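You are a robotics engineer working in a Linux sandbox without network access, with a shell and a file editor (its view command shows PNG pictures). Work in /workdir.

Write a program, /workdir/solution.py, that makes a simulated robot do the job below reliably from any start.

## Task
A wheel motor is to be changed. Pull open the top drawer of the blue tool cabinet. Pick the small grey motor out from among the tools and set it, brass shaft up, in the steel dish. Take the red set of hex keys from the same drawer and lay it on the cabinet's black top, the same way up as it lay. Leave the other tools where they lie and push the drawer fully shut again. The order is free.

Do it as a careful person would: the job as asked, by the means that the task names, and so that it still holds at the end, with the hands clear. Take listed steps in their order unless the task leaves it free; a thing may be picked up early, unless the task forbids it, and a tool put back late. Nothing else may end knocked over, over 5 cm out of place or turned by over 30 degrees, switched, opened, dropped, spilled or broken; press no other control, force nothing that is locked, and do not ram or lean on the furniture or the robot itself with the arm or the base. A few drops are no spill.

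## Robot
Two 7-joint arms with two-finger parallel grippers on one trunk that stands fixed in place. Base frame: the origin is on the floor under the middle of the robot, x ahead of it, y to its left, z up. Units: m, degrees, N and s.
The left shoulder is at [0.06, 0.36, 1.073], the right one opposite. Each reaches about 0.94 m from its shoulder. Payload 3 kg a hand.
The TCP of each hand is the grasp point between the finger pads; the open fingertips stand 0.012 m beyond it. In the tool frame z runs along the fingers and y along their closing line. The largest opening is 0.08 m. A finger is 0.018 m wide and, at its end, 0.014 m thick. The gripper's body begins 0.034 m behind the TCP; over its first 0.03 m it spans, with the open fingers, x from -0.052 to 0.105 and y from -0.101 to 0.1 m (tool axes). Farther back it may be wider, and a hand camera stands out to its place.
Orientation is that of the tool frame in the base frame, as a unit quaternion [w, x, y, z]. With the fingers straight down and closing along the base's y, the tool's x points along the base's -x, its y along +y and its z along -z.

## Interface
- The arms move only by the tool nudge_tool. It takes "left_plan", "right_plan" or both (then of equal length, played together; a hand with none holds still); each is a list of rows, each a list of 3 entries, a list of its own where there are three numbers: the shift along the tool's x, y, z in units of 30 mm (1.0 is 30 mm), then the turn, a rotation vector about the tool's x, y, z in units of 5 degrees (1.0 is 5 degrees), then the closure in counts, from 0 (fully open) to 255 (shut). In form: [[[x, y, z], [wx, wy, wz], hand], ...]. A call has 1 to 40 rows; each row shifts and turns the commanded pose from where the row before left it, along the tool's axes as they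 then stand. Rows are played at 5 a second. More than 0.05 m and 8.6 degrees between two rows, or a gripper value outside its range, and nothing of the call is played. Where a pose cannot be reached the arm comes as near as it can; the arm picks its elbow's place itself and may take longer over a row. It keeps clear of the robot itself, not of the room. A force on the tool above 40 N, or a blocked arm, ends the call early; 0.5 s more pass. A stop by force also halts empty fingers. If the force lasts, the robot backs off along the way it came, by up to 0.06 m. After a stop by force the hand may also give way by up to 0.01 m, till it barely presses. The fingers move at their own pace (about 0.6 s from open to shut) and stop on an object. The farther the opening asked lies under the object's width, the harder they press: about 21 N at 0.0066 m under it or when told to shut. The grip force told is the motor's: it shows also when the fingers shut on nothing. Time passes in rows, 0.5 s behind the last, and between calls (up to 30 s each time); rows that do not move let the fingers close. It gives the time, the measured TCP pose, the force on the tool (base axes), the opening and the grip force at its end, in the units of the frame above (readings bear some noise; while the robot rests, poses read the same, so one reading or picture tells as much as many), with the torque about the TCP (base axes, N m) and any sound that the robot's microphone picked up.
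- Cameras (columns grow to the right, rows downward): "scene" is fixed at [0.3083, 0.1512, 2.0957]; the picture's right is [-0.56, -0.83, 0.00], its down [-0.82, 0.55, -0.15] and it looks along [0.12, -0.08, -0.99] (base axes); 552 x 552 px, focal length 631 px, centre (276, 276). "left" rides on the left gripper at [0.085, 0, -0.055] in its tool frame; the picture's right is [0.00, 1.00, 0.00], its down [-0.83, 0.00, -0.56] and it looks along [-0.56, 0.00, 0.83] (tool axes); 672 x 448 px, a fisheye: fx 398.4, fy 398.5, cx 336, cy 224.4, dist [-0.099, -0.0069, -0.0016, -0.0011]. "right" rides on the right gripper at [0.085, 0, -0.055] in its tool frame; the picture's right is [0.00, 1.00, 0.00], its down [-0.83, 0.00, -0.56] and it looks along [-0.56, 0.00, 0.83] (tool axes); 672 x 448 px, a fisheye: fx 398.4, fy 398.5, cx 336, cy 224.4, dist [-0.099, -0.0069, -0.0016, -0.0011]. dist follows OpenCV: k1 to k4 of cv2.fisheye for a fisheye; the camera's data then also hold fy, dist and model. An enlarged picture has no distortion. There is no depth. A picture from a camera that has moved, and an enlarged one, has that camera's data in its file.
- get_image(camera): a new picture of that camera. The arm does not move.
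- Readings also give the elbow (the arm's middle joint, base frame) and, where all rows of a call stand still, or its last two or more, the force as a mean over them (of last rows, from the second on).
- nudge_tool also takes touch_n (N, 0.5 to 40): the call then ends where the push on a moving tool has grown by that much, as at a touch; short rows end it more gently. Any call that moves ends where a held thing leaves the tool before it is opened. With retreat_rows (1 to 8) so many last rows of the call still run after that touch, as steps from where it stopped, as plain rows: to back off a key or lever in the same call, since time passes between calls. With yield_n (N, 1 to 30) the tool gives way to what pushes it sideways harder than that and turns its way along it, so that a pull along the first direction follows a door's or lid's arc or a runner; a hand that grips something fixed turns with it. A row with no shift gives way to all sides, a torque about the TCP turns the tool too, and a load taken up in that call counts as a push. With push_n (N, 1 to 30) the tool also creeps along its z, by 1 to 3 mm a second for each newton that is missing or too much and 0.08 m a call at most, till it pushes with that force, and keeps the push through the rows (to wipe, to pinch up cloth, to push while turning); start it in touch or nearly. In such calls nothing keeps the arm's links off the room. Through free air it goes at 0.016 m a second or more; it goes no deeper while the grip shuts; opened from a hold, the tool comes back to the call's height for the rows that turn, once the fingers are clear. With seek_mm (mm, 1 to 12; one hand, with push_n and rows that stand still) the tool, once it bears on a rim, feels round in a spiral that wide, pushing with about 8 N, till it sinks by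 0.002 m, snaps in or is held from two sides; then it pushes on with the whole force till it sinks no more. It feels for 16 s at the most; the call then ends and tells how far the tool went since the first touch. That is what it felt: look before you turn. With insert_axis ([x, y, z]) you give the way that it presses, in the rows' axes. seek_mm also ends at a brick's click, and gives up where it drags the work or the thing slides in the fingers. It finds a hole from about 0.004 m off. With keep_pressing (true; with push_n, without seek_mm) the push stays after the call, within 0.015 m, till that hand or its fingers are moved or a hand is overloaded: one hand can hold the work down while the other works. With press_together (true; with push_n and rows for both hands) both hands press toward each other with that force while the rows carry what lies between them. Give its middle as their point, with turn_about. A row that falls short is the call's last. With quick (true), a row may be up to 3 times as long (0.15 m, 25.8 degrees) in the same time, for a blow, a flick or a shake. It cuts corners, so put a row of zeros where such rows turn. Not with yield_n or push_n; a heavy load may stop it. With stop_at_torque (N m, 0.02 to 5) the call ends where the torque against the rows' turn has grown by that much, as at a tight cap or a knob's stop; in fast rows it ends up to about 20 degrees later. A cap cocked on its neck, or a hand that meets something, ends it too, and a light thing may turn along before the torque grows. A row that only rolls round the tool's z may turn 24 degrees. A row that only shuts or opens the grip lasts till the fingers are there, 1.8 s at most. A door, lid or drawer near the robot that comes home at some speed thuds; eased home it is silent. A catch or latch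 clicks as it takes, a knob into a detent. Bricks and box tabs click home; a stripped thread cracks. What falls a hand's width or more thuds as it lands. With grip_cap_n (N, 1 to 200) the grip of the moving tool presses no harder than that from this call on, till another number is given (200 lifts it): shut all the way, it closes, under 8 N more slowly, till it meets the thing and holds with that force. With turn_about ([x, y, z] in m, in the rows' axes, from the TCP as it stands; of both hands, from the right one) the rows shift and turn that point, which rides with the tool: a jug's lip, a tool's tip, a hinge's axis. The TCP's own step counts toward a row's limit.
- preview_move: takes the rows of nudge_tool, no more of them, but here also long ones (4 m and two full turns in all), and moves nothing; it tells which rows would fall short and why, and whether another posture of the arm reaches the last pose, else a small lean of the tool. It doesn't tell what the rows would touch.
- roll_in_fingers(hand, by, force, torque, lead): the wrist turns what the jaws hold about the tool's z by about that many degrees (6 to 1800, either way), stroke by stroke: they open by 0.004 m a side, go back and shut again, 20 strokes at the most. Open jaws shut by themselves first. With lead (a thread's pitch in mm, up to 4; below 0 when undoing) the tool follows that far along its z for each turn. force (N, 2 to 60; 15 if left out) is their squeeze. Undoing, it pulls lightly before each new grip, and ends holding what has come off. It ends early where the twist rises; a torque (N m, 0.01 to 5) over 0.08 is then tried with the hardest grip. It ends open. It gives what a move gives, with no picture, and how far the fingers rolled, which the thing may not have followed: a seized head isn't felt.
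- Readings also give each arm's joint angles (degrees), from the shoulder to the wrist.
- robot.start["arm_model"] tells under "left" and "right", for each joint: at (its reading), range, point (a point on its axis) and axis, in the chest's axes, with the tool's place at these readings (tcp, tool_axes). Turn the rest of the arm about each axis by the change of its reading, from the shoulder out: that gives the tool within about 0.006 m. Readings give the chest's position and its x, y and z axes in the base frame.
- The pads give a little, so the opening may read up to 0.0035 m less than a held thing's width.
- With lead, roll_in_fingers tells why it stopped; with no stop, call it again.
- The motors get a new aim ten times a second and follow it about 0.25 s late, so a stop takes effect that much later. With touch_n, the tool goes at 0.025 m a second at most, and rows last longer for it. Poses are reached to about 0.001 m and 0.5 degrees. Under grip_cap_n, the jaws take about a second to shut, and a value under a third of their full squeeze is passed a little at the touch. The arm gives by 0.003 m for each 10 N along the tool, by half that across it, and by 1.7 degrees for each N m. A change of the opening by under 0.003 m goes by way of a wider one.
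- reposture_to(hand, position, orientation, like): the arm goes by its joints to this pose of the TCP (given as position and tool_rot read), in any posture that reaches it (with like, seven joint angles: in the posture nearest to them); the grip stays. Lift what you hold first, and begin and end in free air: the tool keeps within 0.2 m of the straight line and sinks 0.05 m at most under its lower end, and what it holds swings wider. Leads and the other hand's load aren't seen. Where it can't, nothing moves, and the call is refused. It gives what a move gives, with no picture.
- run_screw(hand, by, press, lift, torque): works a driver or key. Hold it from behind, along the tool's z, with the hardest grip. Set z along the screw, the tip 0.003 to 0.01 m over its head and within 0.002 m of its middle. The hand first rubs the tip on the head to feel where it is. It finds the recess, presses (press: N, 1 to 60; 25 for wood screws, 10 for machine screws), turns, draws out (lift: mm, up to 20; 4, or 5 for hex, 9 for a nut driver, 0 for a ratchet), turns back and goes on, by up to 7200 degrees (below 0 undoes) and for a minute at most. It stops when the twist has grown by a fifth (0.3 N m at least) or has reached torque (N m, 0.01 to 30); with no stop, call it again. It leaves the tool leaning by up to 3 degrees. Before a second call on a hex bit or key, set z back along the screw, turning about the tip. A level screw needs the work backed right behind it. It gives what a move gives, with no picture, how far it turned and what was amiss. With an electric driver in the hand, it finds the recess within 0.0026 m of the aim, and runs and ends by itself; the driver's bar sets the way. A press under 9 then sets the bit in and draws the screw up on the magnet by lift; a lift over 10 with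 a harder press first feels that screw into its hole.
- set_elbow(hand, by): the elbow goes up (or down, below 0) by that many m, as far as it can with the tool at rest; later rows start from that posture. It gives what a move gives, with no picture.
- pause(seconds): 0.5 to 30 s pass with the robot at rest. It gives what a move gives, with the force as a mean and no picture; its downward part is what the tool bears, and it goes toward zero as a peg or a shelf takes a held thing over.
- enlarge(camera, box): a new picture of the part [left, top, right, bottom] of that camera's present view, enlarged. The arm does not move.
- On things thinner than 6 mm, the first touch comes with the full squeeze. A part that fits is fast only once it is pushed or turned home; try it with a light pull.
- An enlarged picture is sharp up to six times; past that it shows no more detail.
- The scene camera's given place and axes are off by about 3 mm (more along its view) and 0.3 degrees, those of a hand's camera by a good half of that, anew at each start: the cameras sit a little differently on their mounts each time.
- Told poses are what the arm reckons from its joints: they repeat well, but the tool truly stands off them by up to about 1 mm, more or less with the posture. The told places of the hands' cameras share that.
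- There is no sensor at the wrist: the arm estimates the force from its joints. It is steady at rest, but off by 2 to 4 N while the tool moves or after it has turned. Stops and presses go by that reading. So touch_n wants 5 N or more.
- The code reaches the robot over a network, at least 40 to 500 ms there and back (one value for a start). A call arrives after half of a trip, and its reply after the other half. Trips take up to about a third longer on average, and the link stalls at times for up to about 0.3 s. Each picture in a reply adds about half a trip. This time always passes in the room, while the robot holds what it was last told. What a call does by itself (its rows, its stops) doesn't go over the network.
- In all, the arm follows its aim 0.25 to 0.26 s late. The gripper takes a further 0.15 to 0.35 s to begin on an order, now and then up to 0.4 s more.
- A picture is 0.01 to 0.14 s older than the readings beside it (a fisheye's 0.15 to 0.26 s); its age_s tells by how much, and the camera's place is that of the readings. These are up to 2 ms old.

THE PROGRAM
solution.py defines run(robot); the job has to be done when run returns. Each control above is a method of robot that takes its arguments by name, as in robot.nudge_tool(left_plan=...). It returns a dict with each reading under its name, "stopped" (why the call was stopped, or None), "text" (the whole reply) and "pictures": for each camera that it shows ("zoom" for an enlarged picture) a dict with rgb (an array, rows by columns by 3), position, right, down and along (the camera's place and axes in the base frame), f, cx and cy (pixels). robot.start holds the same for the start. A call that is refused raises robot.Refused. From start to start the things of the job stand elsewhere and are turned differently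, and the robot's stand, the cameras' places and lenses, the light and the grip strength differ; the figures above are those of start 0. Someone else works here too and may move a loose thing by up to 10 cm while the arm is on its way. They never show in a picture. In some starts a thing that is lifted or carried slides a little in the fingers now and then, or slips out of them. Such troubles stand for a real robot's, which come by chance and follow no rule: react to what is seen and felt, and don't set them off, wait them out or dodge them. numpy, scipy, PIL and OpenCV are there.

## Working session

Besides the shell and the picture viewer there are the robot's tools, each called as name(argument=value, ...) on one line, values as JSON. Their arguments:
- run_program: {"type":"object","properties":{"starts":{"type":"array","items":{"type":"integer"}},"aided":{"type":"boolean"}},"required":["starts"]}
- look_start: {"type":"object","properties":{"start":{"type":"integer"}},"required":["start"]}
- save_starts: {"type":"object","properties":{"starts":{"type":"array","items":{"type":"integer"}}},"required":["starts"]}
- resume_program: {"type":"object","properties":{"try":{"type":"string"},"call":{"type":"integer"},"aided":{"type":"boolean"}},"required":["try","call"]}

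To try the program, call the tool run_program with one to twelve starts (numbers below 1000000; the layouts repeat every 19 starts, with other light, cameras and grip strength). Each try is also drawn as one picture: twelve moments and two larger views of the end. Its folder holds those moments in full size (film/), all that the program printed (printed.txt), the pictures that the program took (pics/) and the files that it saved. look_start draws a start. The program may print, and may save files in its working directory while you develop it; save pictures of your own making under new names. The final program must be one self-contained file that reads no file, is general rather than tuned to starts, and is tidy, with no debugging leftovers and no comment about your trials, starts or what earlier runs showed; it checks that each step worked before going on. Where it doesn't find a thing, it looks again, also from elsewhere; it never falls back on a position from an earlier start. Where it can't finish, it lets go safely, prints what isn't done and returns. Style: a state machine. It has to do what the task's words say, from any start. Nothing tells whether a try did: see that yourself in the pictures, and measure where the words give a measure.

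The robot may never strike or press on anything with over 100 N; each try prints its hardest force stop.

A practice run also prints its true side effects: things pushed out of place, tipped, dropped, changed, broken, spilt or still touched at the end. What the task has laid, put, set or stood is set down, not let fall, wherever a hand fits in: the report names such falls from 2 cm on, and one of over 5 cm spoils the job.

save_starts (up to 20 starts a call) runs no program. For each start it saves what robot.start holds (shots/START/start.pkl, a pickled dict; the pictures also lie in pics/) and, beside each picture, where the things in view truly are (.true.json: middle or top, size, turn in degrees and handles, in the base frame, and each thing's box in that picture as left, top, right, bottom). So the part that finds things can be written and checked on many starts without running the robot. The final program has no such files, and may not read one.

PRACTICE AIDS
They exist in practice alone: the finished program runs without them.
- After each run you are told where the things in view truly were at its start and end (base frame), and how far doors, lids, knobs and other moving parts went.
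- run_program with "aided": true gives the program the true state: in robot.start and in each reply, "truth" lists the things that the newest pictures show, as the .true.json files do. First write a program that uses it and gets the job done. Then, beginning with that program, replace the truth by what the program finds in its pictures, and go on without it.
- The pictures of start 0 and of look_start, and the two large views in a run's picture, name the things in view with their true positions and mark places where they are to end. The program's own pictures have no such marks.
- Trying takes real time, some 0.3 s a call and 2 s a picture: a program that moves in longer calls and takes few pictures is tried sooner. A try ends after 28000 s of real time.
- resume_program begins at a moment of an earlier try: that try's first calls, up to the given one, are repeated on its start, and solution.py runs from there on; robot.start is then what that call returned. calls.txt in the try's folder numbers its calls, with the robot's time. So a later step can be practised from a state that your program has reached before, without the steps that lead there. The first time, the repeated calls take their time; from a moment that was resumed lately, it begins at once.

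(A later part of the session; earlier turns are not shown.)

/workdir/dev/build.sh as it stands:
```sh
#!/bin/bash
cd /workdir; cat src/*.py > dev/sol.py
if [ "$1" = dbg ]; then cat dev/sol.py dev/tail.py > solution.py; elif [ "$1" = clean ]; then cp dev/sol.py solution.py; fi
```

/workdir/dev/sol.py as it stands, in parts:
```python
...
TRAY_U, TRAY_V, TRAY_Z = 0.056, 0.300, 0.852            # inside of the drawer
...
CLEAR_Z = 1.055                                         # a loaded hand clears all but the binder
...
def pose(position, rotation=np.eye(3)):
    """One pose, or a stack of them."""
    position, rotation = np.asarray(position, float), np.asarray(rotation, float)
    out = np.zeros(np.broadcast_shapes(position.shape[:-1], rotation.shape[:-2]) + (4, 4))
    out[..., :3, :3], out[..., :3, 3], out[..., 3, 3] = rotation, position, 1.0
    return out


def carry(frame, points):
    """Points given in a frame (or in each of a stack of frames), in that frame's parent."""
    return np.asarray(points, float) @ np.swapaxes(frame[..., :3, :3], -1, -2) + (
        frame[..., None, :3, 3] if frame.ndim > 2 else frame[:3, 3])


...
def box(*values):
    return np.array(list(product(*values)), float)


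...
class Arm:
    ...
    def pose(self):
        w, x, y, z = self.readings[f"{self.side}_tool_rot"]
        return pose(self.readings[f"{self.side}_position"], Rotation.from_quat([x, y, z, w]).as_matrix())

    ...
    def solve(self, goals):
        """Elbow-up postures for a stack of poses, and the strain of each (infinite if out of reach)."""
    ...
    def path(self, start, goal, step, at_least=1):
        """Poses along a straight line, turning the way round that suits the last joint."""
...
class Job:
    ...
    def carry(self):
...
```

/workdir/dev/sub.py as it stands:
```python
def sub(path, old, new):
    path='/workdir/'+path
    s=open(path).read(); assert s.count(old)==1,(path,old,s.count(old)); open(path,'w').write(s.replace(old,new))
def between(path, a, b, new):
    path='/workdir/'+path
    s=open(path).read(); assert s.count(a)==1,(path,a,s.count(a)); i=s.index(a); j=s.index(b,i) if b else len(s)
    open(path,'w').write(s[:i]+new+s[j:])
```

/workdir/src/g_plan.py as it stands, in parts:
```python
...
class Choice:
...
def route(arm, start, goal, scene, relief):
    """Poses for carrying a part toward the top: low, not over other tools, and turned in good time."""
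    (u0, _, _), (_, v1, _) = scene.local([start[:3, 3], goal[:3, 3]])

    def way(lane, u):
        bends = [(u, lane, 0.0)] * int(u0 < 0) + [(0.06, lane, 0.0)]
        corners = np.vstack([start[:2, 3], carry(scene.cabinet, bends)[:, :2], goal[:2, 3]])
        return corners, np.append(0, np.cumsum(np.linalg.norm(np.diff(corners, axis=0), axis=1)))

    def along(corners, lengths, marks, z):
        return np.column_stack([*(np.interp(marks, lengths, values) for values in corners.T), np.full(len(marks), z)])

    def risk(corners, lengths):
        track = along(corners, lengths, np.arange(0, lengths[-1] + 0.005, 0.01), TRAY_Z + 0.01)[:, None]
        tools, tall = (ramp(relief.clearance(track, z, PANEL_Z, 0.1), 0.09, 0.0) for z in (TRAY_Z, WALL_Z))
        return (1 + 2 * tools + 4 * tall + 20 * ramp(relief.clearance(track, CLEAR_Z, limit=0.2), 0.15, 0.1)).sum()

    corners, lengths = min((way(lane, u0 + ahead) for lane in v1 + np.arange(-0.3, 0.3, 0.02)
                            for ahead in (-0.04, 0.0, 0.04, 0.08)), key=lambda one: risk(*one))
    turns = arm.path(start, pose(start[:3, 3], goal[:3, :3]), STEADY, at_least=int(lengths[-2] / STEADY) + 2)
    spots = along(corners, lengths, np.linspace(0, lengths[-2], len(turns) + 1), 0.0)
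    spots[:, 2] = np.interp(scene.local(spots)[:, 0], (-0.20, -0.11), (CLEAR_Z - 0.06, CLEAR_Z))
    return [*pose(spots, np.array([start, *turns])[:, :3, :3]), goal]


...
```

View /workdir/runs/016_start14/film.png

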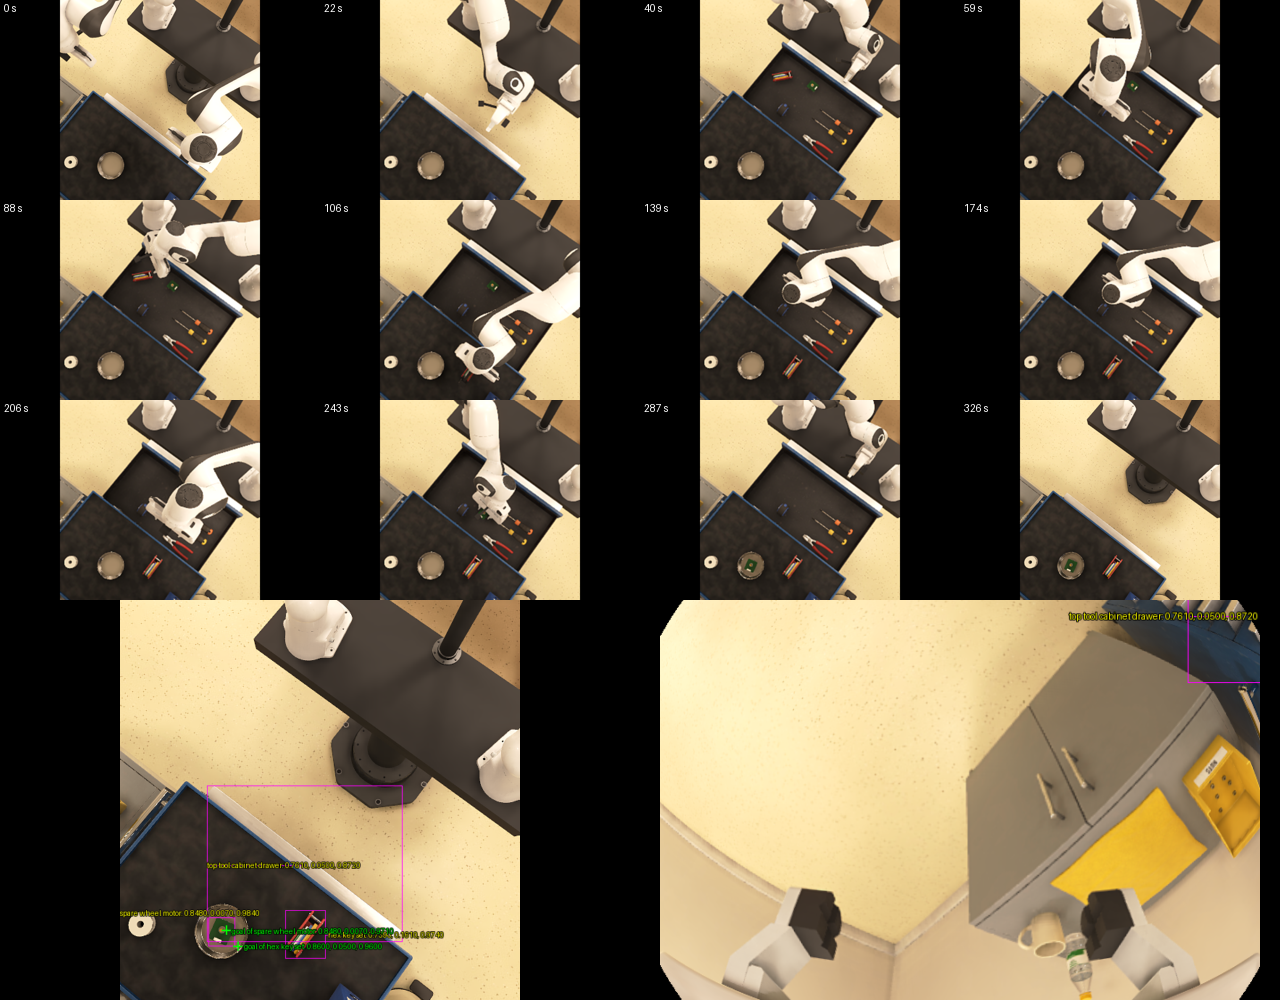

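run_program(starts=[19,20,21,22,23,24,25,26,27,28,29,30], aided=true)

```text
start 19: the program ran to its end; ended at 282 s after 150 calls; force stops 0; side effects: none; picture: runs/017_start19/film.png
truly, at the start (base frame, m): top tool cabinet drawer middle [0.761, 0.1, 0.872], slid to 0.0 (shut 0.0, open 0.375); weigh dish top [0.755, 0.209, 0.971], turned -173.0 degrees; tool cabinet top top [0.86, 0.1, 0.96], turned -90.0 degrees; weighing dish middle [0.755, 0.209, 0.977], turned -173.0 degrees; solder reel middle [0.95, -0.1, 0.972], turned 180.0 degrees; solder reel middle [1.0, -0.17, 0.972], turned 180.0 degrees
truly, at the end (base frame, m): top tool cabinet drawer middle [0.761, 0.1, 0.872], slid to -0.0 (shut 0.0, open 0.375); spare wheel motor middle [0.755, 0.208, 0.984], turned -45.0 degrees; weigh dish top [0.755, 0.209, 0.971], turned -173.0 degrees; hex key set middle [0.749, -0.121, 0.974], turned 120.0 degrees; tool cabinet top top [0.86, 0.1, 0.96], turned -90.0 degrees
truly, parts that move: top tool cabinet drawer slides from 0 (shut) to 375 (open) mm: 0 at the start, 0 to 360.9 on the way, -0 at the end; second tool cabinet drawer slides from 0 (shut) to 375 (open) mm: 0 at the start, 0 to 0 on the way, 0 at the end; third tool cabinet drawer slides from 0 (shut) to 375 (open) mm: 0 at the start, 0 to 0 on the way, 0 at the end; fourth tool cabinet drawer slides from 0 (shut) to 375 (open) mm: 0 at the start, 0 to 0 on the way, 0 at the end; motor shaft turns from 0 (shut) to 360 (open) degrees: 0 at the start, 0 to 0 on the way, 0 at the end

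start 20: the program ran to its end; ended at 294 s after 134 calls; force stops 0; side effects: none; picture: runs/017_start20/film.png
truly, at the start (base frame, m): top tool cabinet drawer middle [0.761, 0.0, 0.872], slid to 0.0 (shut 0.0, open 0.375); weigh dish top [0.787, -0.025, 0.971], turned -159.0 degrees; tool cabinet top top [0.86, 0.0, 0.96], turned -90.0 degrees; ring binder middle [0.92, 0.28, 1.119], turned -90.0 degrees; weighing dish middle [0.787, -0.025, 0.977], turned -159.0 degrees
truly, at the end (base frame, m): top tool cabinet drawer middle [0.761, 0.0, 0.872], slid to -0.0 (shut 0.0, open 0.375); spare wheel motor middle [0.787, -0.028, 0.984], turned -31.0 degrees; weigh dish top [0.787, -0.025, 0.971], turned -159.0 degrees; hex key set middle [0.748, -0.217, 0.974], turned 135.0 degrees; tool cabinet top top [0.86, 0.0, 0.96], turned -90.0 degrees
truly, parts that move: top tool cabinet drawer slides from 0 (shut) to 375 (open) mm: 0 at the start, 0 to 359.6 on the way, -0 at the end; second tool cabinet drawer slides from 0 (shut) to 375 (open) mm: 0 at the start, 0 to 0 on the way, 0 at the end; third tool cabinet drawer slides from 0 (shut) to 375 (open) mm: 0 at the start, 0 to 0 on the way, 0 at the end; fourth tool cabinet drawer slides from 0 (shut) to 375 (open) mm: 0 at the start, 0 to 0 on the way, 0 at the end; motor shaft turns from 0 (shut) to 360 (open) degrees: 0 at the start, 0 to 0 on the way, 0 at the end

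start 21: the program ran to its end; ended at 255 s after 115 calls; force stops 0; side effects: none; picture: runs/017_start21/film.png
truly, at the start (base frame, m): top tool cabinet drawer middle [0.761, 0.0, 0.872], slid to 0.0 (shut 0.0, open 0.375); weigh dish top [0.724, 0.005, 0.971], turned 13.0 degrees; tool cabinet top top [0.86, 0.0, 0.96], turned -90.0 degrees; weighing dish middle [0.724, 0.005, 0.977], turned 13.0 degrees; ring binder middle [0.92, 0.28, 1.119], turned -90.0 degrees
truly, at the end (base frame, m): top tool cabinet drawer middle [0.761, 0.0, 0.872], slid to -0.0 (shut 0.0, open 0.375); spare wheel motor middle [0.723, 0.004, 0.984], turned 150.0 degrees; weigh dish top [0.724, 0.005, 0.971], turned 13.0 degrees; hex key set middle [0.71, 0.159, 0.974], turned -90.0 degrees; tool cabinet top top [0.86, 0.0, 0.96], turned -90.0 degrees
truly, parts that move: top tool cabinet drawer slides from 0 (shut) to 375 (open) mm: 0 at the start, 0 to 360.1 on the way, -0 at the end; second tool cabinet drawer slides from 0 (shut) to 375 (open) mm: 0 at the start, 0 to 0 on the way, 0 at the end; third tool cabinet drawer slides from 0 (shut) to 375 (open) mm: 0 at the start, 0 to 0 on the way, 0 at the end; fourth tool cabinet drawer slides from 0 (shut) to 375 (open) mm: 0 at the start, 0 to 0 on the way, 0 at the end; motor shaft turns from 0 (shut) to 360 (open) degrees: 0 at the start, 0 to 0 on the way, 0 at the end

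start 22: the program ran to its end; ended at 240 s after 112 calls; force stops 0; side effects: none; picture: runs/017_start22/film.png
truly, at the start (base frame, m): top tool cabinet drawer middle [0.761, 0.05, 0.872], slid to 0.0 (shut 0.0, open 0.375); weigh dish top [0.807, 0.019, 0.971], turned 18.0 degrees; tool cabinet top top [0.86, 0.05, 0.96], turned -90.0 degrees; weighing dish middle [0.807, 0.019, 0.977], turned 18.0 degrees; ring binder middle [0.92, 0.33, 1.119], turned -90.0 degrees; solder reel middle [0.95, -0.15, 0.972], turned 180.0 degrees
truly, at the end (base frame, m): top tool cabinet drawer middle [0.761, 0.05, 0.872], slid to -0.0 (shut 0.0, open 0.375); spare wheel motor middle [0.808, 0.018, 0.984], turned 106.0 degrees; weigh dish top [0.807, 0.019, 0.971], turned 18.0 degrees; hex key set middle [0.725, 0.184, 0.974], turned 15.0 degrees; tool cabinet top top [0.86, 0.05, 0.96], turned -90.0 degrees
truly, parts that move: top tool cabinet drawer slides from 0 (shut) to 375 (open) mm: 0 at the start, 0 to 359.4 on the way, -0 at the end; second tool cabinet drawer slides from 0 (shut) to 375 (open) mm: 0 at the start, 0 to 0 on the way, 0 at the end; third tool cabinet drawer slides from 0 (shut) to 375 (open) mm: 0 at the start, 0 to 0 on the way, 0 at the end; fourth tool cabinet drawer slides from 0 (shut) to 375 (open) mm: 0 at the start, 0 to 0 on the way, 0 at the end; motor shaft turns from 0 (shut) to 360 (open) degrees: 0 at the start, 0 to 0 on the way, -0 at the end

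start 23: the program ran to its end; ended at 215 s after 104 calls; force stops 0; side effects: none; picture: runs/017_start23/film.png
truly, at the start (base frame, m): top tool cabinet drawer middle [0.761, 0.05, 0.872], slid to 0.0 (shut 0.0, open 0.375); weigh dish top [0.707, 0.099, 0.971], turned 54.0 degrees; tool cabinet top top [0.86, 0.05, 0.96], turned -90.0 degrees; ring binder middle [0.92, 0.33, 1.119], turned -90.0 degrees; weighing dish middle [0.707, 0.099, 0.977], turned 54.0 degrees
truly, at the end (base frame, m): top tool cabinet drawer middle [0.761, 0.05, 0.872], slid to -0.0 (shut 0.0, open 0.375); spare wheel motor middle [0.708, 0.099, 0.984], turned -150.0 degrees; weigh dish top [0.707, 0.099, 0.971], turned 54.0 degrees; hex key set middle [0.749, -0.171, 0.974], turned -45.0 degrees; tool cabinet top top [0.86, 0.05, 0.96], turned -90.0 degrees
truly, parts that move: top tool cabinet drawer slides from 0 (shut) to 375 (open) mm: 0 at the start, 0 to 359.8 on the way, -0 at the end; second tool cabinet drawer slides from 0 (shut) to 375 (open) mm: 0 at the start, 0 to 0 on the way, 0 at the end; third tool cabinet drawer slides from 0 (shut) to 375 (open) mm: 0 at the start, 0 to 0 on the way, 0 at the end; fourth tool cabinet drawer slides from 0 (shut) to 375 (open) mm: 0 at the start, 0 to 0 on the way, 0 at the end; motor shaft turns from 0 (shut) to 360 (open) degrees: -0 at the start, -0 to -0 on the way, 0 at the end

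start 24: the program ran to its end; ended at 225 s after 111 calls; force stops 0; side effects: none; picture: runs/017_start24/film.png
truly, at the start (base frame, m): top tool cabinet drawer middle [0.711, 0.0, 0.872], slid to 0.0 (shut 0.0, open 0.375); weigh dish top [0.686, 0.115, 0.971], turned 33.0 degrees; tool cabinet top top [0.81, 0.0, 0.96], turned -90.0 degrees; weighing dish middle [0.686, 0.115, 0.977], turned 33.0 degrees; ring binder middle [0.87, 0.28, 1.119], turned -90.0 degrees; solder reel middle [0.9, -0.2, 0.972], turned 180.0 degrees
truly, at the end (base frame, m): top tool cabinet drawer middle [0.711, 0.0, 0.872], slid to -0.0 (shut 0.0, open 0.375); spare wheel motor middle [0.686, 0.117, 0.984], turned -137.0 degrees; weigh dish top [0.686, 0.115, 0.971], turned 33.0 degrees; hex key set middle [0.691, -0.089, 0.974], turned -30.0 degrees; tool cabinet top top [0.81, 0.0, 0.96], turned -90.0 degrees
truly, parts that move: top tool cabinet drawer slides from 0 (shut) to 375 (open) mm: 0 at the start, 0 to 359.2 on the way, -0 at the end; second tool cabinet drawer slides from 0 (shut) to 375 (open) mm: 0 at the start, 0 to 0 on the way, 0 at the end; third tool cabinet drawer slides from 0 (shut) to 375 (open) mm: 0 at the start, 0 to 0 on the way, 0 at the end; fourth tool cabinet drawer slides from 0 (shut) to 375 (open) mm: 0 at the start, 0 to 0 on the way, 0 at the end; motor shaft turns from 0 (shut) to 360 (open) degrees: 0 at the start, 0 to 0 on the way, -0 at the end

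start 25: the program ran to its end; ended at 240 s after 111 calls; force stops 0; side effects: none; picture: runs/017_start25/film.png
truly, at the start (base frame, m): top tool cabinet drawer middle [0.761, 0.0, 0.872], slid to 0.0 (shut 0.0, open 0.375); weigh dish top [0.848, 0.097, 0.971], turned 94.0 degrees; tool cabinet top top [0.86, 0.0, 0.96], turned -90.0 degrees; weighing dish middle [0.848, 0.097, 0.977], turned 94.0 degrees; ring binder middle [0.92, 0.28, 1.119], turned -90.0 degrees
truly, at the end (base frame, m): top tool cabinet drawer middle [0.761, 0.0, 0.872], slid to -0.0 (shut 0.0, open 0.375); spare wheel motor middle [0.849, 0.098, 0.984], turned 90.0 degrees; weigh dish top [0.848, 0.097, 0.971], turned 94.0 degrees; hex key set middle [0.749, -0.22, 0.974], turned -90.0 degrees; tool cabinet top top [0.86, 0.0, 0.96], turned -90.0 degrees
truly, parts that move: top tool cabinet drawer slides from 0 (shut) to 375 (open) mm: 0 at the start, 0 to 359.2 on the way, -0 at the end; second tool cabinet drawer slides from 0 (shut) to 375 (open) mm: 0 at the start, 0 to 0 on the way, 0 at the end; third tool cabinet drawer slides from 0 (shut) to 375 (open) mm: 0 at the start, 0 to 0 on the way, 0 at the end; fourth tool cabinet drawer slides from 0 (shut) to 375 (open) mm: 0 at the start, 0 to 0 on the way, 0 at the end; motor shaft turns from 0 (shut) to 360 (open) degrees: 0 at the start, 0 to 0 on the way, 0 at the end

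start 26: the program ran to its end; ended at 242 s after 111 calls; force stops 0; side effects: none; picture: runs/017_start26/film.png
truly, at the start (base frame, m): top tool cabinet drawer middle [0.761, 0.0, 0.872], slid to 0.0 (shut 0.0, open 0.375); weigh dish top [0.743, 0.023, 0.971], turned -105.0 degrees; tool cabinet top top [0.86, 0.0, 0.96], turned -90.0 degrees; weighing dish middle [0.743, 0.023, 0.977], turned -105.0 degrees; ring binder middle [0.92, 0.28, 1.119], turned -90.0 degrees
truly, at the end (base frame, m): top tool cabinet drawer middle [0.761, 0.0, 0.872], slid to -0.0 (shut 0.0, open 0.375); spare wheel motor middle [0.744, 0.024, 0.984], turned -14.0 degrees; weigh dish top [0.743, 0.023, 0.971], turned -105.0 degrees; hex key set middle [0.7, 0.177, 0.974], turned 105.0 degrees; tool cabinet top top [0.86, 0.0, 0.96], turned -90.0 degrees
truly, parts that move: top tool cabinet drawer slides from 0 (shut) to 375 (open) mm: 0 at the start, 0 to 360.1 on the way, -0 at the end; second tool cabinet drawer slides from 0 (shut) to 375 (open) mm: 0 at the start, 0 to 0 on the way, 0 at the end; third tool cabinet drawer slides from 0 (shut) to 375 (open) mm: 0 at the start, 0 to 0 on the way, 0 at the end; fourth tool cabinet drawer slides from 0 (shut) to 375 (open) mm: 0 at the start, 0 to 0 on the way, 0 at the end; motor shaft turns from 0 (shut) to 360 (open) degrees: -0 at the start, -0 to -0 on the way, 0 at the end

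start 27: the program ran to its end; ended at 241 s after 112 calls; force stops 0; side effects: none; picture: runs/017_start27/film.png
truly, at the start (base frame, m): top tool cabinet drawer middle [0.711, 0.05, 0.872], slid to 0.0 (shut 0.0, open 0.375); weigh dish top [0.791, 0.074, 0.971], turned -172.0 degrees; tool cabinet top top [0.81, 0.05, 0.96], turned -90.0 degrees; weighing dish middle [0.791, 0.074, 0.977], turned -172.0 degrees; ring binder middle [0.87, 0.33, 1.119], turned -90.0 degrees; second tool cabinet drawer middle [0.711, 0.05, 0.779], slid to 0.0 (shut 0.0, open 0.375); solder reel middle [0.9, -0.15, 0.972], turned 180.0 degrees; solder reel middle [0.95, -0.22, 0.972], turned 180.0 degrees; parts bin middle [0.845, -0.5, 0.862], turned -90.0 degrees; nut middle [0.802, -0.516, 0.807], turned -5.0 degrees
truly, at the end (base frame, m): top tool cabinet drawer middle [0.711, 0.05, 0.872], slid to -0.0 (shut 0.0, open 0.375); spare wheel motor middle [0.792, 0.072, 0.984], turned -75.0 degrees; weigh dish top [0.791, 0.074, 0.971], turned -172.0 degrees; hex key set middle [0.7, -0.169, 0.974], turned 91.0 degrees; tool cabinet top top [0.81, 0.05, 0.96], turned -90.0 degrees
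truly, parts that move: top tool cabinet drawer slides from 0 (shut) to 375 (open) mm: 0 at the start, 0 to 360.1 on the way, -0 at the end; second tool cabinet drawer slides from 0 (shut) to 375 (open) mm: 0 at the start, 0 to 0 on the way, 0 at the end; third tool cabinet drawer slides from 0 (shut) to 375 (open) mm: 0 at the start, 0 to 0 on the way, 0 at the end; fourth tool cabinet drawer slides from 0 (shut) to 375 (open) mm: 0 at the start, 0 to 0 on the way, 0 at the end; motor shaft turns from 0 (shut) to 360 (open) degrees: 0 at the start, 0 to 0 on the way, 0 at the end

start 28: the program ran to its end; ended at 285 s after 111 calls; force stops 0; side effects: none; picture: runs/017_start28/film.png
truly, at the start (base frame, m): top tool cabinet drawer middle [0.761, 0.1, 0.872], slid to 0.0 (shut 0.0, open 0.375); weigh dish top [0.726, 0.176, 0.971], turned -69.0 degrees; tool cabinet top top [0.86, 0.1, 0.96], turned -90.0 degrees; weighing dish middle [0.726, 0.176, 0.977], turned -69.0 degrees; ring binder middle [0.92, 0.38, 1.119], turned -90.0 degrees
truly, at the end (base frame, m): top tool cabinet drawer middle [0.761, 0.1, 0.872], slid to -0.0 (shut 0.0, open 0.375); spare wheel motor middle [0.726, 0.175, 0.984], turned 60.0 degrees; weigh dish top [0.726, 0.176, 0.971], turned -69.0 degrees; hex key set middle [0.752, -0.122, 0.974], turned 0.0 degrees; tool cabinet top top [0.86, 0.1, 0.96], turned -90.0 degrees
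truly, parts that move: top tool cabinet drawer slides from 0 (shut) to 375 (open) mm: 0 at the start, 0 to 360.9 on the way, -0 at the end; second tool cabinet drawer slides from 0 (shut) to 375 (open) mm: 0 at the start, 0 to 0 on the way, 0 at the end; third tool cabinet drawer slides from 0 (shut) to 375 (open) mm: 0 at the start, 0 to 0 on the way, 0 at the end; fourth tool cabinet drawer slides from 0 (shut) to 375 (open) mm: 0 at the start, 0 to 0 on the way, 0 at the end; motor shaft turns from 0 (shut) to 360 (open) degrees: 0 at the start, 0 to 0 on the way, -0 at the end

start 29: the program ran to its end; ended at 429 s after 202 calls; force stops 0; side effects: none; picture: runs/017_start29/film.png
truly, at the start (base frame, m): top tool cabinet drawer middle [0.761, 0.1, 0.872], slid to 0.0 (shut 0.0, open 0.375); weigh dish top [0.849, 0.04, 0.971], turned -76.0 degrees; tool cabinet top top [0.86, 0.1, 0.96], turned -90.0 degrees; ring binder middle [0.92, 0.38, 1.119], turned -90.0 degrees; weighing dish middle [0.849, 0.04, 0.977], turned -76.0 degrees
truly, at the end (base frame, m): top tool cabinet drawer middle [0.761, 0.1, 0.872], slid to -0.0 (shut 0.0, open 0.375); spare wheel motor middle [0.84, 0.035, 0.984], turned -74.0 degrees; weigh dish top [0.849, 0.04, 0.971], turned -76.0 degrees; hex key set middle [0.747, 0.206, 0.974], turned -134.0 degrees; tool cabinet top top [0.86, 0.1, 0.96], turned -90.0 degrees
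truly, parts that move: top tool cabinet drawer slides from 0 (shut) to 375 (open) mm: 0 at the start, 0 to 359.8 on the way, -0 at the end; second tool cabinet drawer slides from 0 (shut) to 375 (open) mm: 0 at the start, 0 to 0 on the way, 0 at the end; third tool cabinet drawer slides from 0 (shut) to 375 (open) mm: 0 at the start, 0 to 0 on the way, 0 at the end; fourth tool cabinet drawer slides from 0 (shut) to 375 (open) mm: 0 at the start, 0 to 0 on the way, 0 at the end; motor shaft turns from 0 (shut) to 360 (open) degrees: -0 at the start, -0 to -0 on the way, 0 at the end

start 30: the program ran to its end; ended at 244 s after 111 calls; force stops 0; side effects: none; picture: runs/017_start30/film.png
truly, at the start (base frame, m): top tool cabinet drawer middle [0.761, 0.0, 0.872], slid to 0.0 (shut 0.0, open 0.375); weigh dish top [0.858, 0.1, 0.971], turned -154.0 degrees; tool cabinet top top [0.86, 0.0, 0.96], turned -90.0 degrees
truly, at the end (base frame, m): top tool cabinet drawer middle [0.761, 0.0, 0.872], slid to -0.0 (shut 0.0, open 0.375); spare wheel motor middle [0.86, 0.101, 0.984], turned 105.0 degrees; weigh dish top [0.858, 0.1, 0.971], turned -154.0 degrees; hex key set middle [0.748, -0.217, 0.974], turned 120.0 degrees; tool cabinet top top [0.86, 0.0, 0.96], turned -90.0 degrees
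truly, parts that move: top tool cabinet drawer slides from 0 (shut) to 375 (open) mm: 0 at the start, 0 to 360 on the way, -0 at the end; second tool cabinet drawer slides from 0 (shut) to 375 (open) mm: 0 at the start, 0 to 0 on the way, 0 at the end; third tool cabinet drawer slides from 0 (shut) to 375 (open) mm: 0 at the start, 0 to 0 on the way, 0 at the end; fourth tool cabinet drawer slides from 0 (shut) to 375 (open) mm: 0 at the start, 0 to 0 on the way, 0 at the end; motor shaft turns from 0 (shut) to 360 (open) degrees: -0 at the start, -0 to -0 on the way, -0 at the end
```

```bash
cd /workdir && python dev/brief.py '017*' | sed 's/find feel open surv choo//; s/insp take carr alig set_ surv choo/OK/g' | grep -v 'STOP stopped in row.*held thing' | cut -c1-150 | head -90
```

```text
017_start19  OK insp take carr 
   #81 TRUE hex key [0.37, -0.078, 0.866] yaw 125.0 tilt 0 FROM [0.368, -0.075, 0.886]
   !! #81 CARRY: the right hand did not get there (stopped in row 8 (right hand): the held thing left the tool; the commanded pose is now the measured
 reco surv choo insp take 
   #96 TRUE hex key [0.379, -0.078, 0.866] yaw 125.0 tilt 0 FROM [0.37, -0.078, 0.866]
   #96 TRUE hex key [0.44, -0.078, 0.866] yaw 125.0 tilt 0 FROM [0.379, -0.078, 0.866]
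   !! #98 TAKE: the hex key set is no longer there
 reco surv choo OK shut surv choo fini
017_start20  insp take carr 
   #48 TRUE hex key [0.487, 0.006, 0.866] yaw 139.0 tilt 0 FROM [0.412, -0.135, 0.885]
   !! #48 CARRY: the left hand did not get there (stopped in row 15 (left hand): the held thing left the tool; the commanded pose is now the measured 
 reco surv choo OK OK shut surv choo fini
017_start21  insp take carr 
   !! #48 NOTE left hand out of reach, approached as far as the arm can: row 12 (row 12: the arm is stretched; short by 0.009 m and 0.0 degrees)
 alig set_ surv choo insp take carr 
   !! #77 NOTE left hand out of reach, approached as far as the arm can: row 14 (row 14: the arm is stretched; short by 0.024 m and 3.0 degrees)
 alig set_ 
   SLID #84 TRUE spare w [0.723, 0.004, 0.984] yaw 150.0 tilt 0 in hand [ 2.  2. 15.] was [ 3.  1. 12.]
 surv choo shut surv choo fini
017_start22  insp take carr alig set_ 
   SLID #53 TRUE hex key [0.725, 0.184, 0.974] yaw 15.0 tilt 0 in hand [-18.   1.   9.] was [-14.   0.   3.]
 surv choo OK shut surv choo fini
017_start23  OK OK shut surv choo fini
017_start24  OK OK shut surv choo fini
017_start25  OK OK shut surv choo fini
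017_start26  OK OK shut surv choo fini
017_start27  OK OK shut surv choo fini
017_start28  OK OK shut surv choo fini
017_start29  insp take carr 
   #48 TRUE spare w [0.488, 0.117, 0.865] yaw -59.0 tilt 0 FROM [0.425, -0.01, 0.872]
   !! #48 CARRY: the left hand did not get there (stopped in row 18 (left hand): the held thing left the tool; the commanded pose is now the measured 
 reco surv choo insp take carr alig set_ 
   SLID #75 TRUE hex key [0.747, 0.206, 0.974] yaw -134.0 tilt 0 in hand [-5. -0. 18.] was [-6. -0. 13.]
 surv choo insp take carr 
   #97 TRUE spare w [0.501, 0.127, 0.865] yaw -64.0 tilt 0 FROM [0.488, 0.116, 0.885]
   !! #97 CARRY: the left hand did not get there (stopped in row 7 (left hand): the held thing left the tool; the commanded pose is now the measured o
 reco surv choo insp take carr 
   #119 TRUE spare w [0.563, 0.136, 0.865] yaw -116.0 tilt 0 FROM [0.502, 0.127, 0.884]
   !! #119 CARRY: the left hand did not get there (stopped in row 16 (left hand): the held thing left the tool; the commanded pose is now the measured
 reco surv choo insp take carr 
   #141 TRUE spare w [0.56, 0.136, 0.865] yaw -118.0 tilt 0 FROM [0.561, 0.135, 0.884]
   !! #141 CARRY: the left hand did not get there (stopped in row 8 (left hand): the held thing left the tool; the commanded pose is now the measured 
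 reco surv choo OK shut surv choo fini
017_start30  OK OK shut surv choo fini
```

```bash
cd /workdir && grep -B7 'left the tool; the commanded pose is now the measured one *\(\[.*\)\?$' runs/017_start29/log.txt | grep -v '^==' | sed 's/ J \[[^]]*\]//' | cut -c1-150; grep 'grasp:' runs/017_start29/log.txt | cut -c1-150; grep -B2 -A3 NOTE runs/017_start21/log.txt | cut -c1-180
```

```text
    #43 get_image {'camera': 'left'}
    #44 95s nudge l n1 [0.426, -0.005, 0.9485] ypr -105 -30 -0 F [-4.9, 6.7, -1.0] op 0.0611 0.1  
    #45 99s nudge l n19 T6 [0.4257, -0.0053, 0.8734] ypr -105 -30 -0 F [-1.9, -3.7, 0.3] op 0.0611 0.2  
    #46 101s nudge l n1 [0.4259, -0.0054, 0.8736] ypr -104 -30 -0 F [-0.3, -0.6, -3.3] op 0.0454 45.1  
    #47 102s nudge l n4 [0.4262, -0.0057, 0.8926] ypr -105 -30 -0 F [0.1, -0.9, -4.0] op 0.0451 42.2  
        TRUE spare w [0.425, -0.01, 0.872] yaw -14.0 tilt 0 in hand [-14.  -0.  16.]
    #48 107s nudge l n25 [0.592, 0.1192, 1.0546] ypr -167 -30 -0 F [-1.2, -1.5, -2.9] op 0.0 34.9 STOP stopped in row 18 (left hand): the held thing l
--
    #92 get_image {'camera': 'left'}
    #93 188s nudge l n1 [0.4966, 0.1197, 0.9476] ypr -150 30 0 F [-7.7, 11.1, -6.5] op 0.0608 0.0  
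    #94 192s nudge l n19 T6 [0.4966, 0.1212, 0.8724] ypr -150 30 -0 F [0.2, 0.9, 1.2] op 0.0608 0.0  
    #95 194s nudge l n1 [0.4967, 0.1212, 0.8725] ypr -150 30 -0 F [0.8, 0.4, 1.2] op 0.0454 44.4  
    #96 196s nudge l n4 [0.496, 0.1215, 0.8927] ypr -150 30 -0 F [-0.6, 0.7, -2.3] op 0.0454 44.7  
        TRUE spare w [0.488, 0.116, 0.885] yaw -59.0 tilt 0 in hand [-5.  1. 12.]
    #97 198s nudge l n24 [0.5057, 0.1256, 1.0557] ypr -141 30 -0 F [1.3, -0.4, -0.4] op 0.0 34.8 STOP stopped in row 7 (left hand): the held thing lef
--
    #114 get_image {'camera': 'left'}
    #115 228s nudge l n1 [0.5017, 0.1282, 0.9479] ypr -65 -20 -0 F [1.4, -3.1, 2.9] op 0.0646 0.0  
    #116 233s nudge l n19 T6 [0.5016, 0.1284, 0.8736] ypr -65 -20 -0 F [0.8, 0.4, 1.5] op 0.0646 0.1  
    #117 235s nudge l n1 [0.5016, 0.1284, 0.8737] ypr -65 -20 -0 F [0.5, -0.5, 0.6] op 0.0499 45.0  
    #118 236s nudge l n4 [0.5015, 0.1288, 0.8932] ypr -65 -20 -0 F [0.2, 0.6, -3.8] op 0.0499 45.7  
        TRUE spare w [0.502, 0.127, 0.884] yaw -65.0 tilt 0 in hand [-5. -0.  8.]
    #119 240s nudge l n27 [0.5988, 0.1424, 1.0558] ypr -146 -20 -0 F [-1.6, 3.2, -2.8] op 0.0 34.6 STOP stopped in row 16 (left hand): the held thing 
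--
    #136 get_image {'camera': 'left'}
    #137 273s nudge l n1 [0.5628, 0.1379, 0.955] ypr -28 20 -4 F [3.4, -1.5, 3.9] op 0.0611 0.1  
    #138 278s nudge l n19 T6 [0.5614, 0.1357, 0.8795] ypr -28 20 -4 F [-1.9, -0.9, -3.1] op 0.0611 0.0  
    #139 280s nudge l n1 [0.5615, 0.1359, 0.8796] ypr -28 20 -4 F [-0.6, -0.1, -2.8] op 0.0451 45.2  
    #140 281s nudge l n4 [0.5612, 0.136, 0.8993] ypr -28 20 -4 F [-1.6, -0.7, -5.2] op 0.0451 45.0  
        TRUE spare w [0.561, 0.135, 0.884] yaw -117.0 tilt 0 in hand [ 5.  0. 15.]
    #141 283s nudge l n15 [0.6061, 0.1383, 1.0534] ypr -29 20 -2 F [-0.2, -0.9, -2.7] op 0.0 32.8 STOP stopped in row 8 (left hand): the held thing le
  grasp: motor left cost 1.3 [ 0.425 -0.009  0.873] w 0.0455 op 0.060 hold [-0.007  0.     0.005]
  grasp: motor left cost 0.9 [ 0.426 -0.005  0.873] w 0.0455 op 0.060 hold [-0.007  0.     0.005]
  grasp: hex key set left cost 2.4 [ 0.424 -0.15   0.874] w 0.036 op 0.051 hold [-0.001  0.001  0.008]
  grasp: hex key set left cost 2.3 [ 0.425 -0.15   0.874] w 0.036 op 0.051 hold [-0.001  0.001  0.008]
  grasp: motor left cost 2.7 [0.495 0.121 0.877] w 0.0455 op 0.060 hold [-0.002  0.     0.015]
  grasp: motor left cost 1.4 [0.496 0.12  0.873] w 0.0455 op 0.060 hold [-0.001 -0.     0.01 ]
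  grasp: motor left cost 1.2 [0.499 0.127 0.873] w 0.05 op 0.065 hold [-0.003  0.     0.008]
  grasp: motor left cost 1.0 [0.501 0.128 0.873] w 0.05 op 0.065 hold [-0.003  0.     0.008]
  grasp: motor left cost 4.0 [0.562 0.137 0.88 ] w 0.0455 op 0.060 hold [0.005 0.001 0.014]
  grasp: motor left cost 3.8 [0.562 0.138 0.88 ] w 0.0455 op 0.060 hold [0.005 0.001 0.014]
  grasp: motor right cost 4.0 [0.56  0.135 0.88 ] w 0.0455 op 0.060 hold [-0.007  0.     0.013]
  grasp: motor right cost 3.4 [0.562 0.136 0.88 ] w 0.0455 op 0.060 hold [-0.007  0.     0.013]
  grasp: motor right cost 3.4 [0.562 0.136 0.88 ] w 0.0455 op 0.060 hold [-0.007  0.     0.013]
  grasp: motor right cost 3.4 [0.562 0.136 0.88 ] w 0.0455 op 0.060 hold [-0.007  0.     0.013]
== carry
    #48 106s nudge l n21 [0.6257, -0.1421, 1.0542] ypr -90 -10 0 F [0.7, 0.5, -1.7] op 0.036 41.1 J [42, 61, 8, 24, -15, 102, -46]  
NOTE left hand out of reach, approached as far as the arm can: row 12 (row 12: the arm is stretched; short by 0.009 m and 0.0 degrees)
        TRUE hex key [0.626, -0.141, 1.051] yaw -89.0 tilt 0 in hand [1. 0. 3.]
    #50 110s nudge l n8 [0.7105, 0.1568, 1.0553] ypr -90 -10 -0 F [0.8, -1.6, -1.9] op 0.036 40.9 J [20, 27, -1, 83, -9, 74, -68]  
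        TRUE hex key [0.71, 0.158, 1.051] yaw -90.0 tilt 0 in hand [ 0. -1.  4.]
--
== carry
    #77 162s nudge l n21 [0.6085, -0.2153, 1.0547] ypr 54 -10 -1 F [-3.0, 1.5, -1.2] op 0.0448 41.0 J [43, 59, 4, 30, 6, 88, 99]  
NOTE left hand out of reach, approached as far as the arm can: row 14 (row 14: the arm is stretched; short by 0.024 m and 3.0 degrees)
        TRUE spare w [0.605, -0.219, 1.044] yaw 144.0 tilt 7 in hand [ 3.  1. 11.]
    #79 165s nudge l n7 [0.7297, 0.007, 1.0551] ypr 60 -10 0 F [-2.0, 2.3, -1.3] op 0.0448 40.9 J [25, 44, 1, 56, 10, 81, 84]  
        TRUE spare w [0.726, 0.003, 1.044] yaw 150.0 tilt 8 in hand [ 3.  1. 12.]
```

```bash
cd /workdir && python - <<'E'
import sys;sys.path.insert(0,'dev')
from sub import *
sub('src/g_plan.py','''    corners, lengths = min((way(lane, u0 + ahead) for lane in v1 + np.arange(-0.3, 0.3, 0.02)
                            for ahead in (-0.04, 0.0, 0.04, 0.08)), key=lambda one: risk(*one))
''','''    lanes = np.arange(-TRAY_V + 0.04, TRAY_V - 0.03, 0.02)
    crossings = pose(carry(scene.cabinet, box((0.06,), lanes, (CLEAR_Z,))), goal[:3, :3])
    lanes = np.append(lanes[arm.solve(crossings)[1] < 1.2], v1)
    corners, lengths = min((way(lane, u0 + ahead) for lane, ahead in product(lanes, (-0.04, 0.0, 0.04, 0.08))),
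                           key=lambda one: risk(*one))
''')
E
dev/build.sh dbg
cat > dev/b.sh <<'E'
#!/bin/bash
cd /workdir; python dev/brief.py "$@" | sed 's/find feel open surv choo//; s/insp take carr alig set_ surv choo/OK/g; s/the \(left\|right\) hand did not get there (stopped in row \([0-9]*\).*held thing.*/slip row \2/' | grep -v 'STOP stopped in row.*held thing' | grep -v 'SLID.*tilt 0 ' | cut -c1-150 | tr '\n' '~' | sed 's/~ \+/ /g' | tr '~' '\n' | head -60
E
chmod +x dev/b.sh
```

```text
(no output)
```

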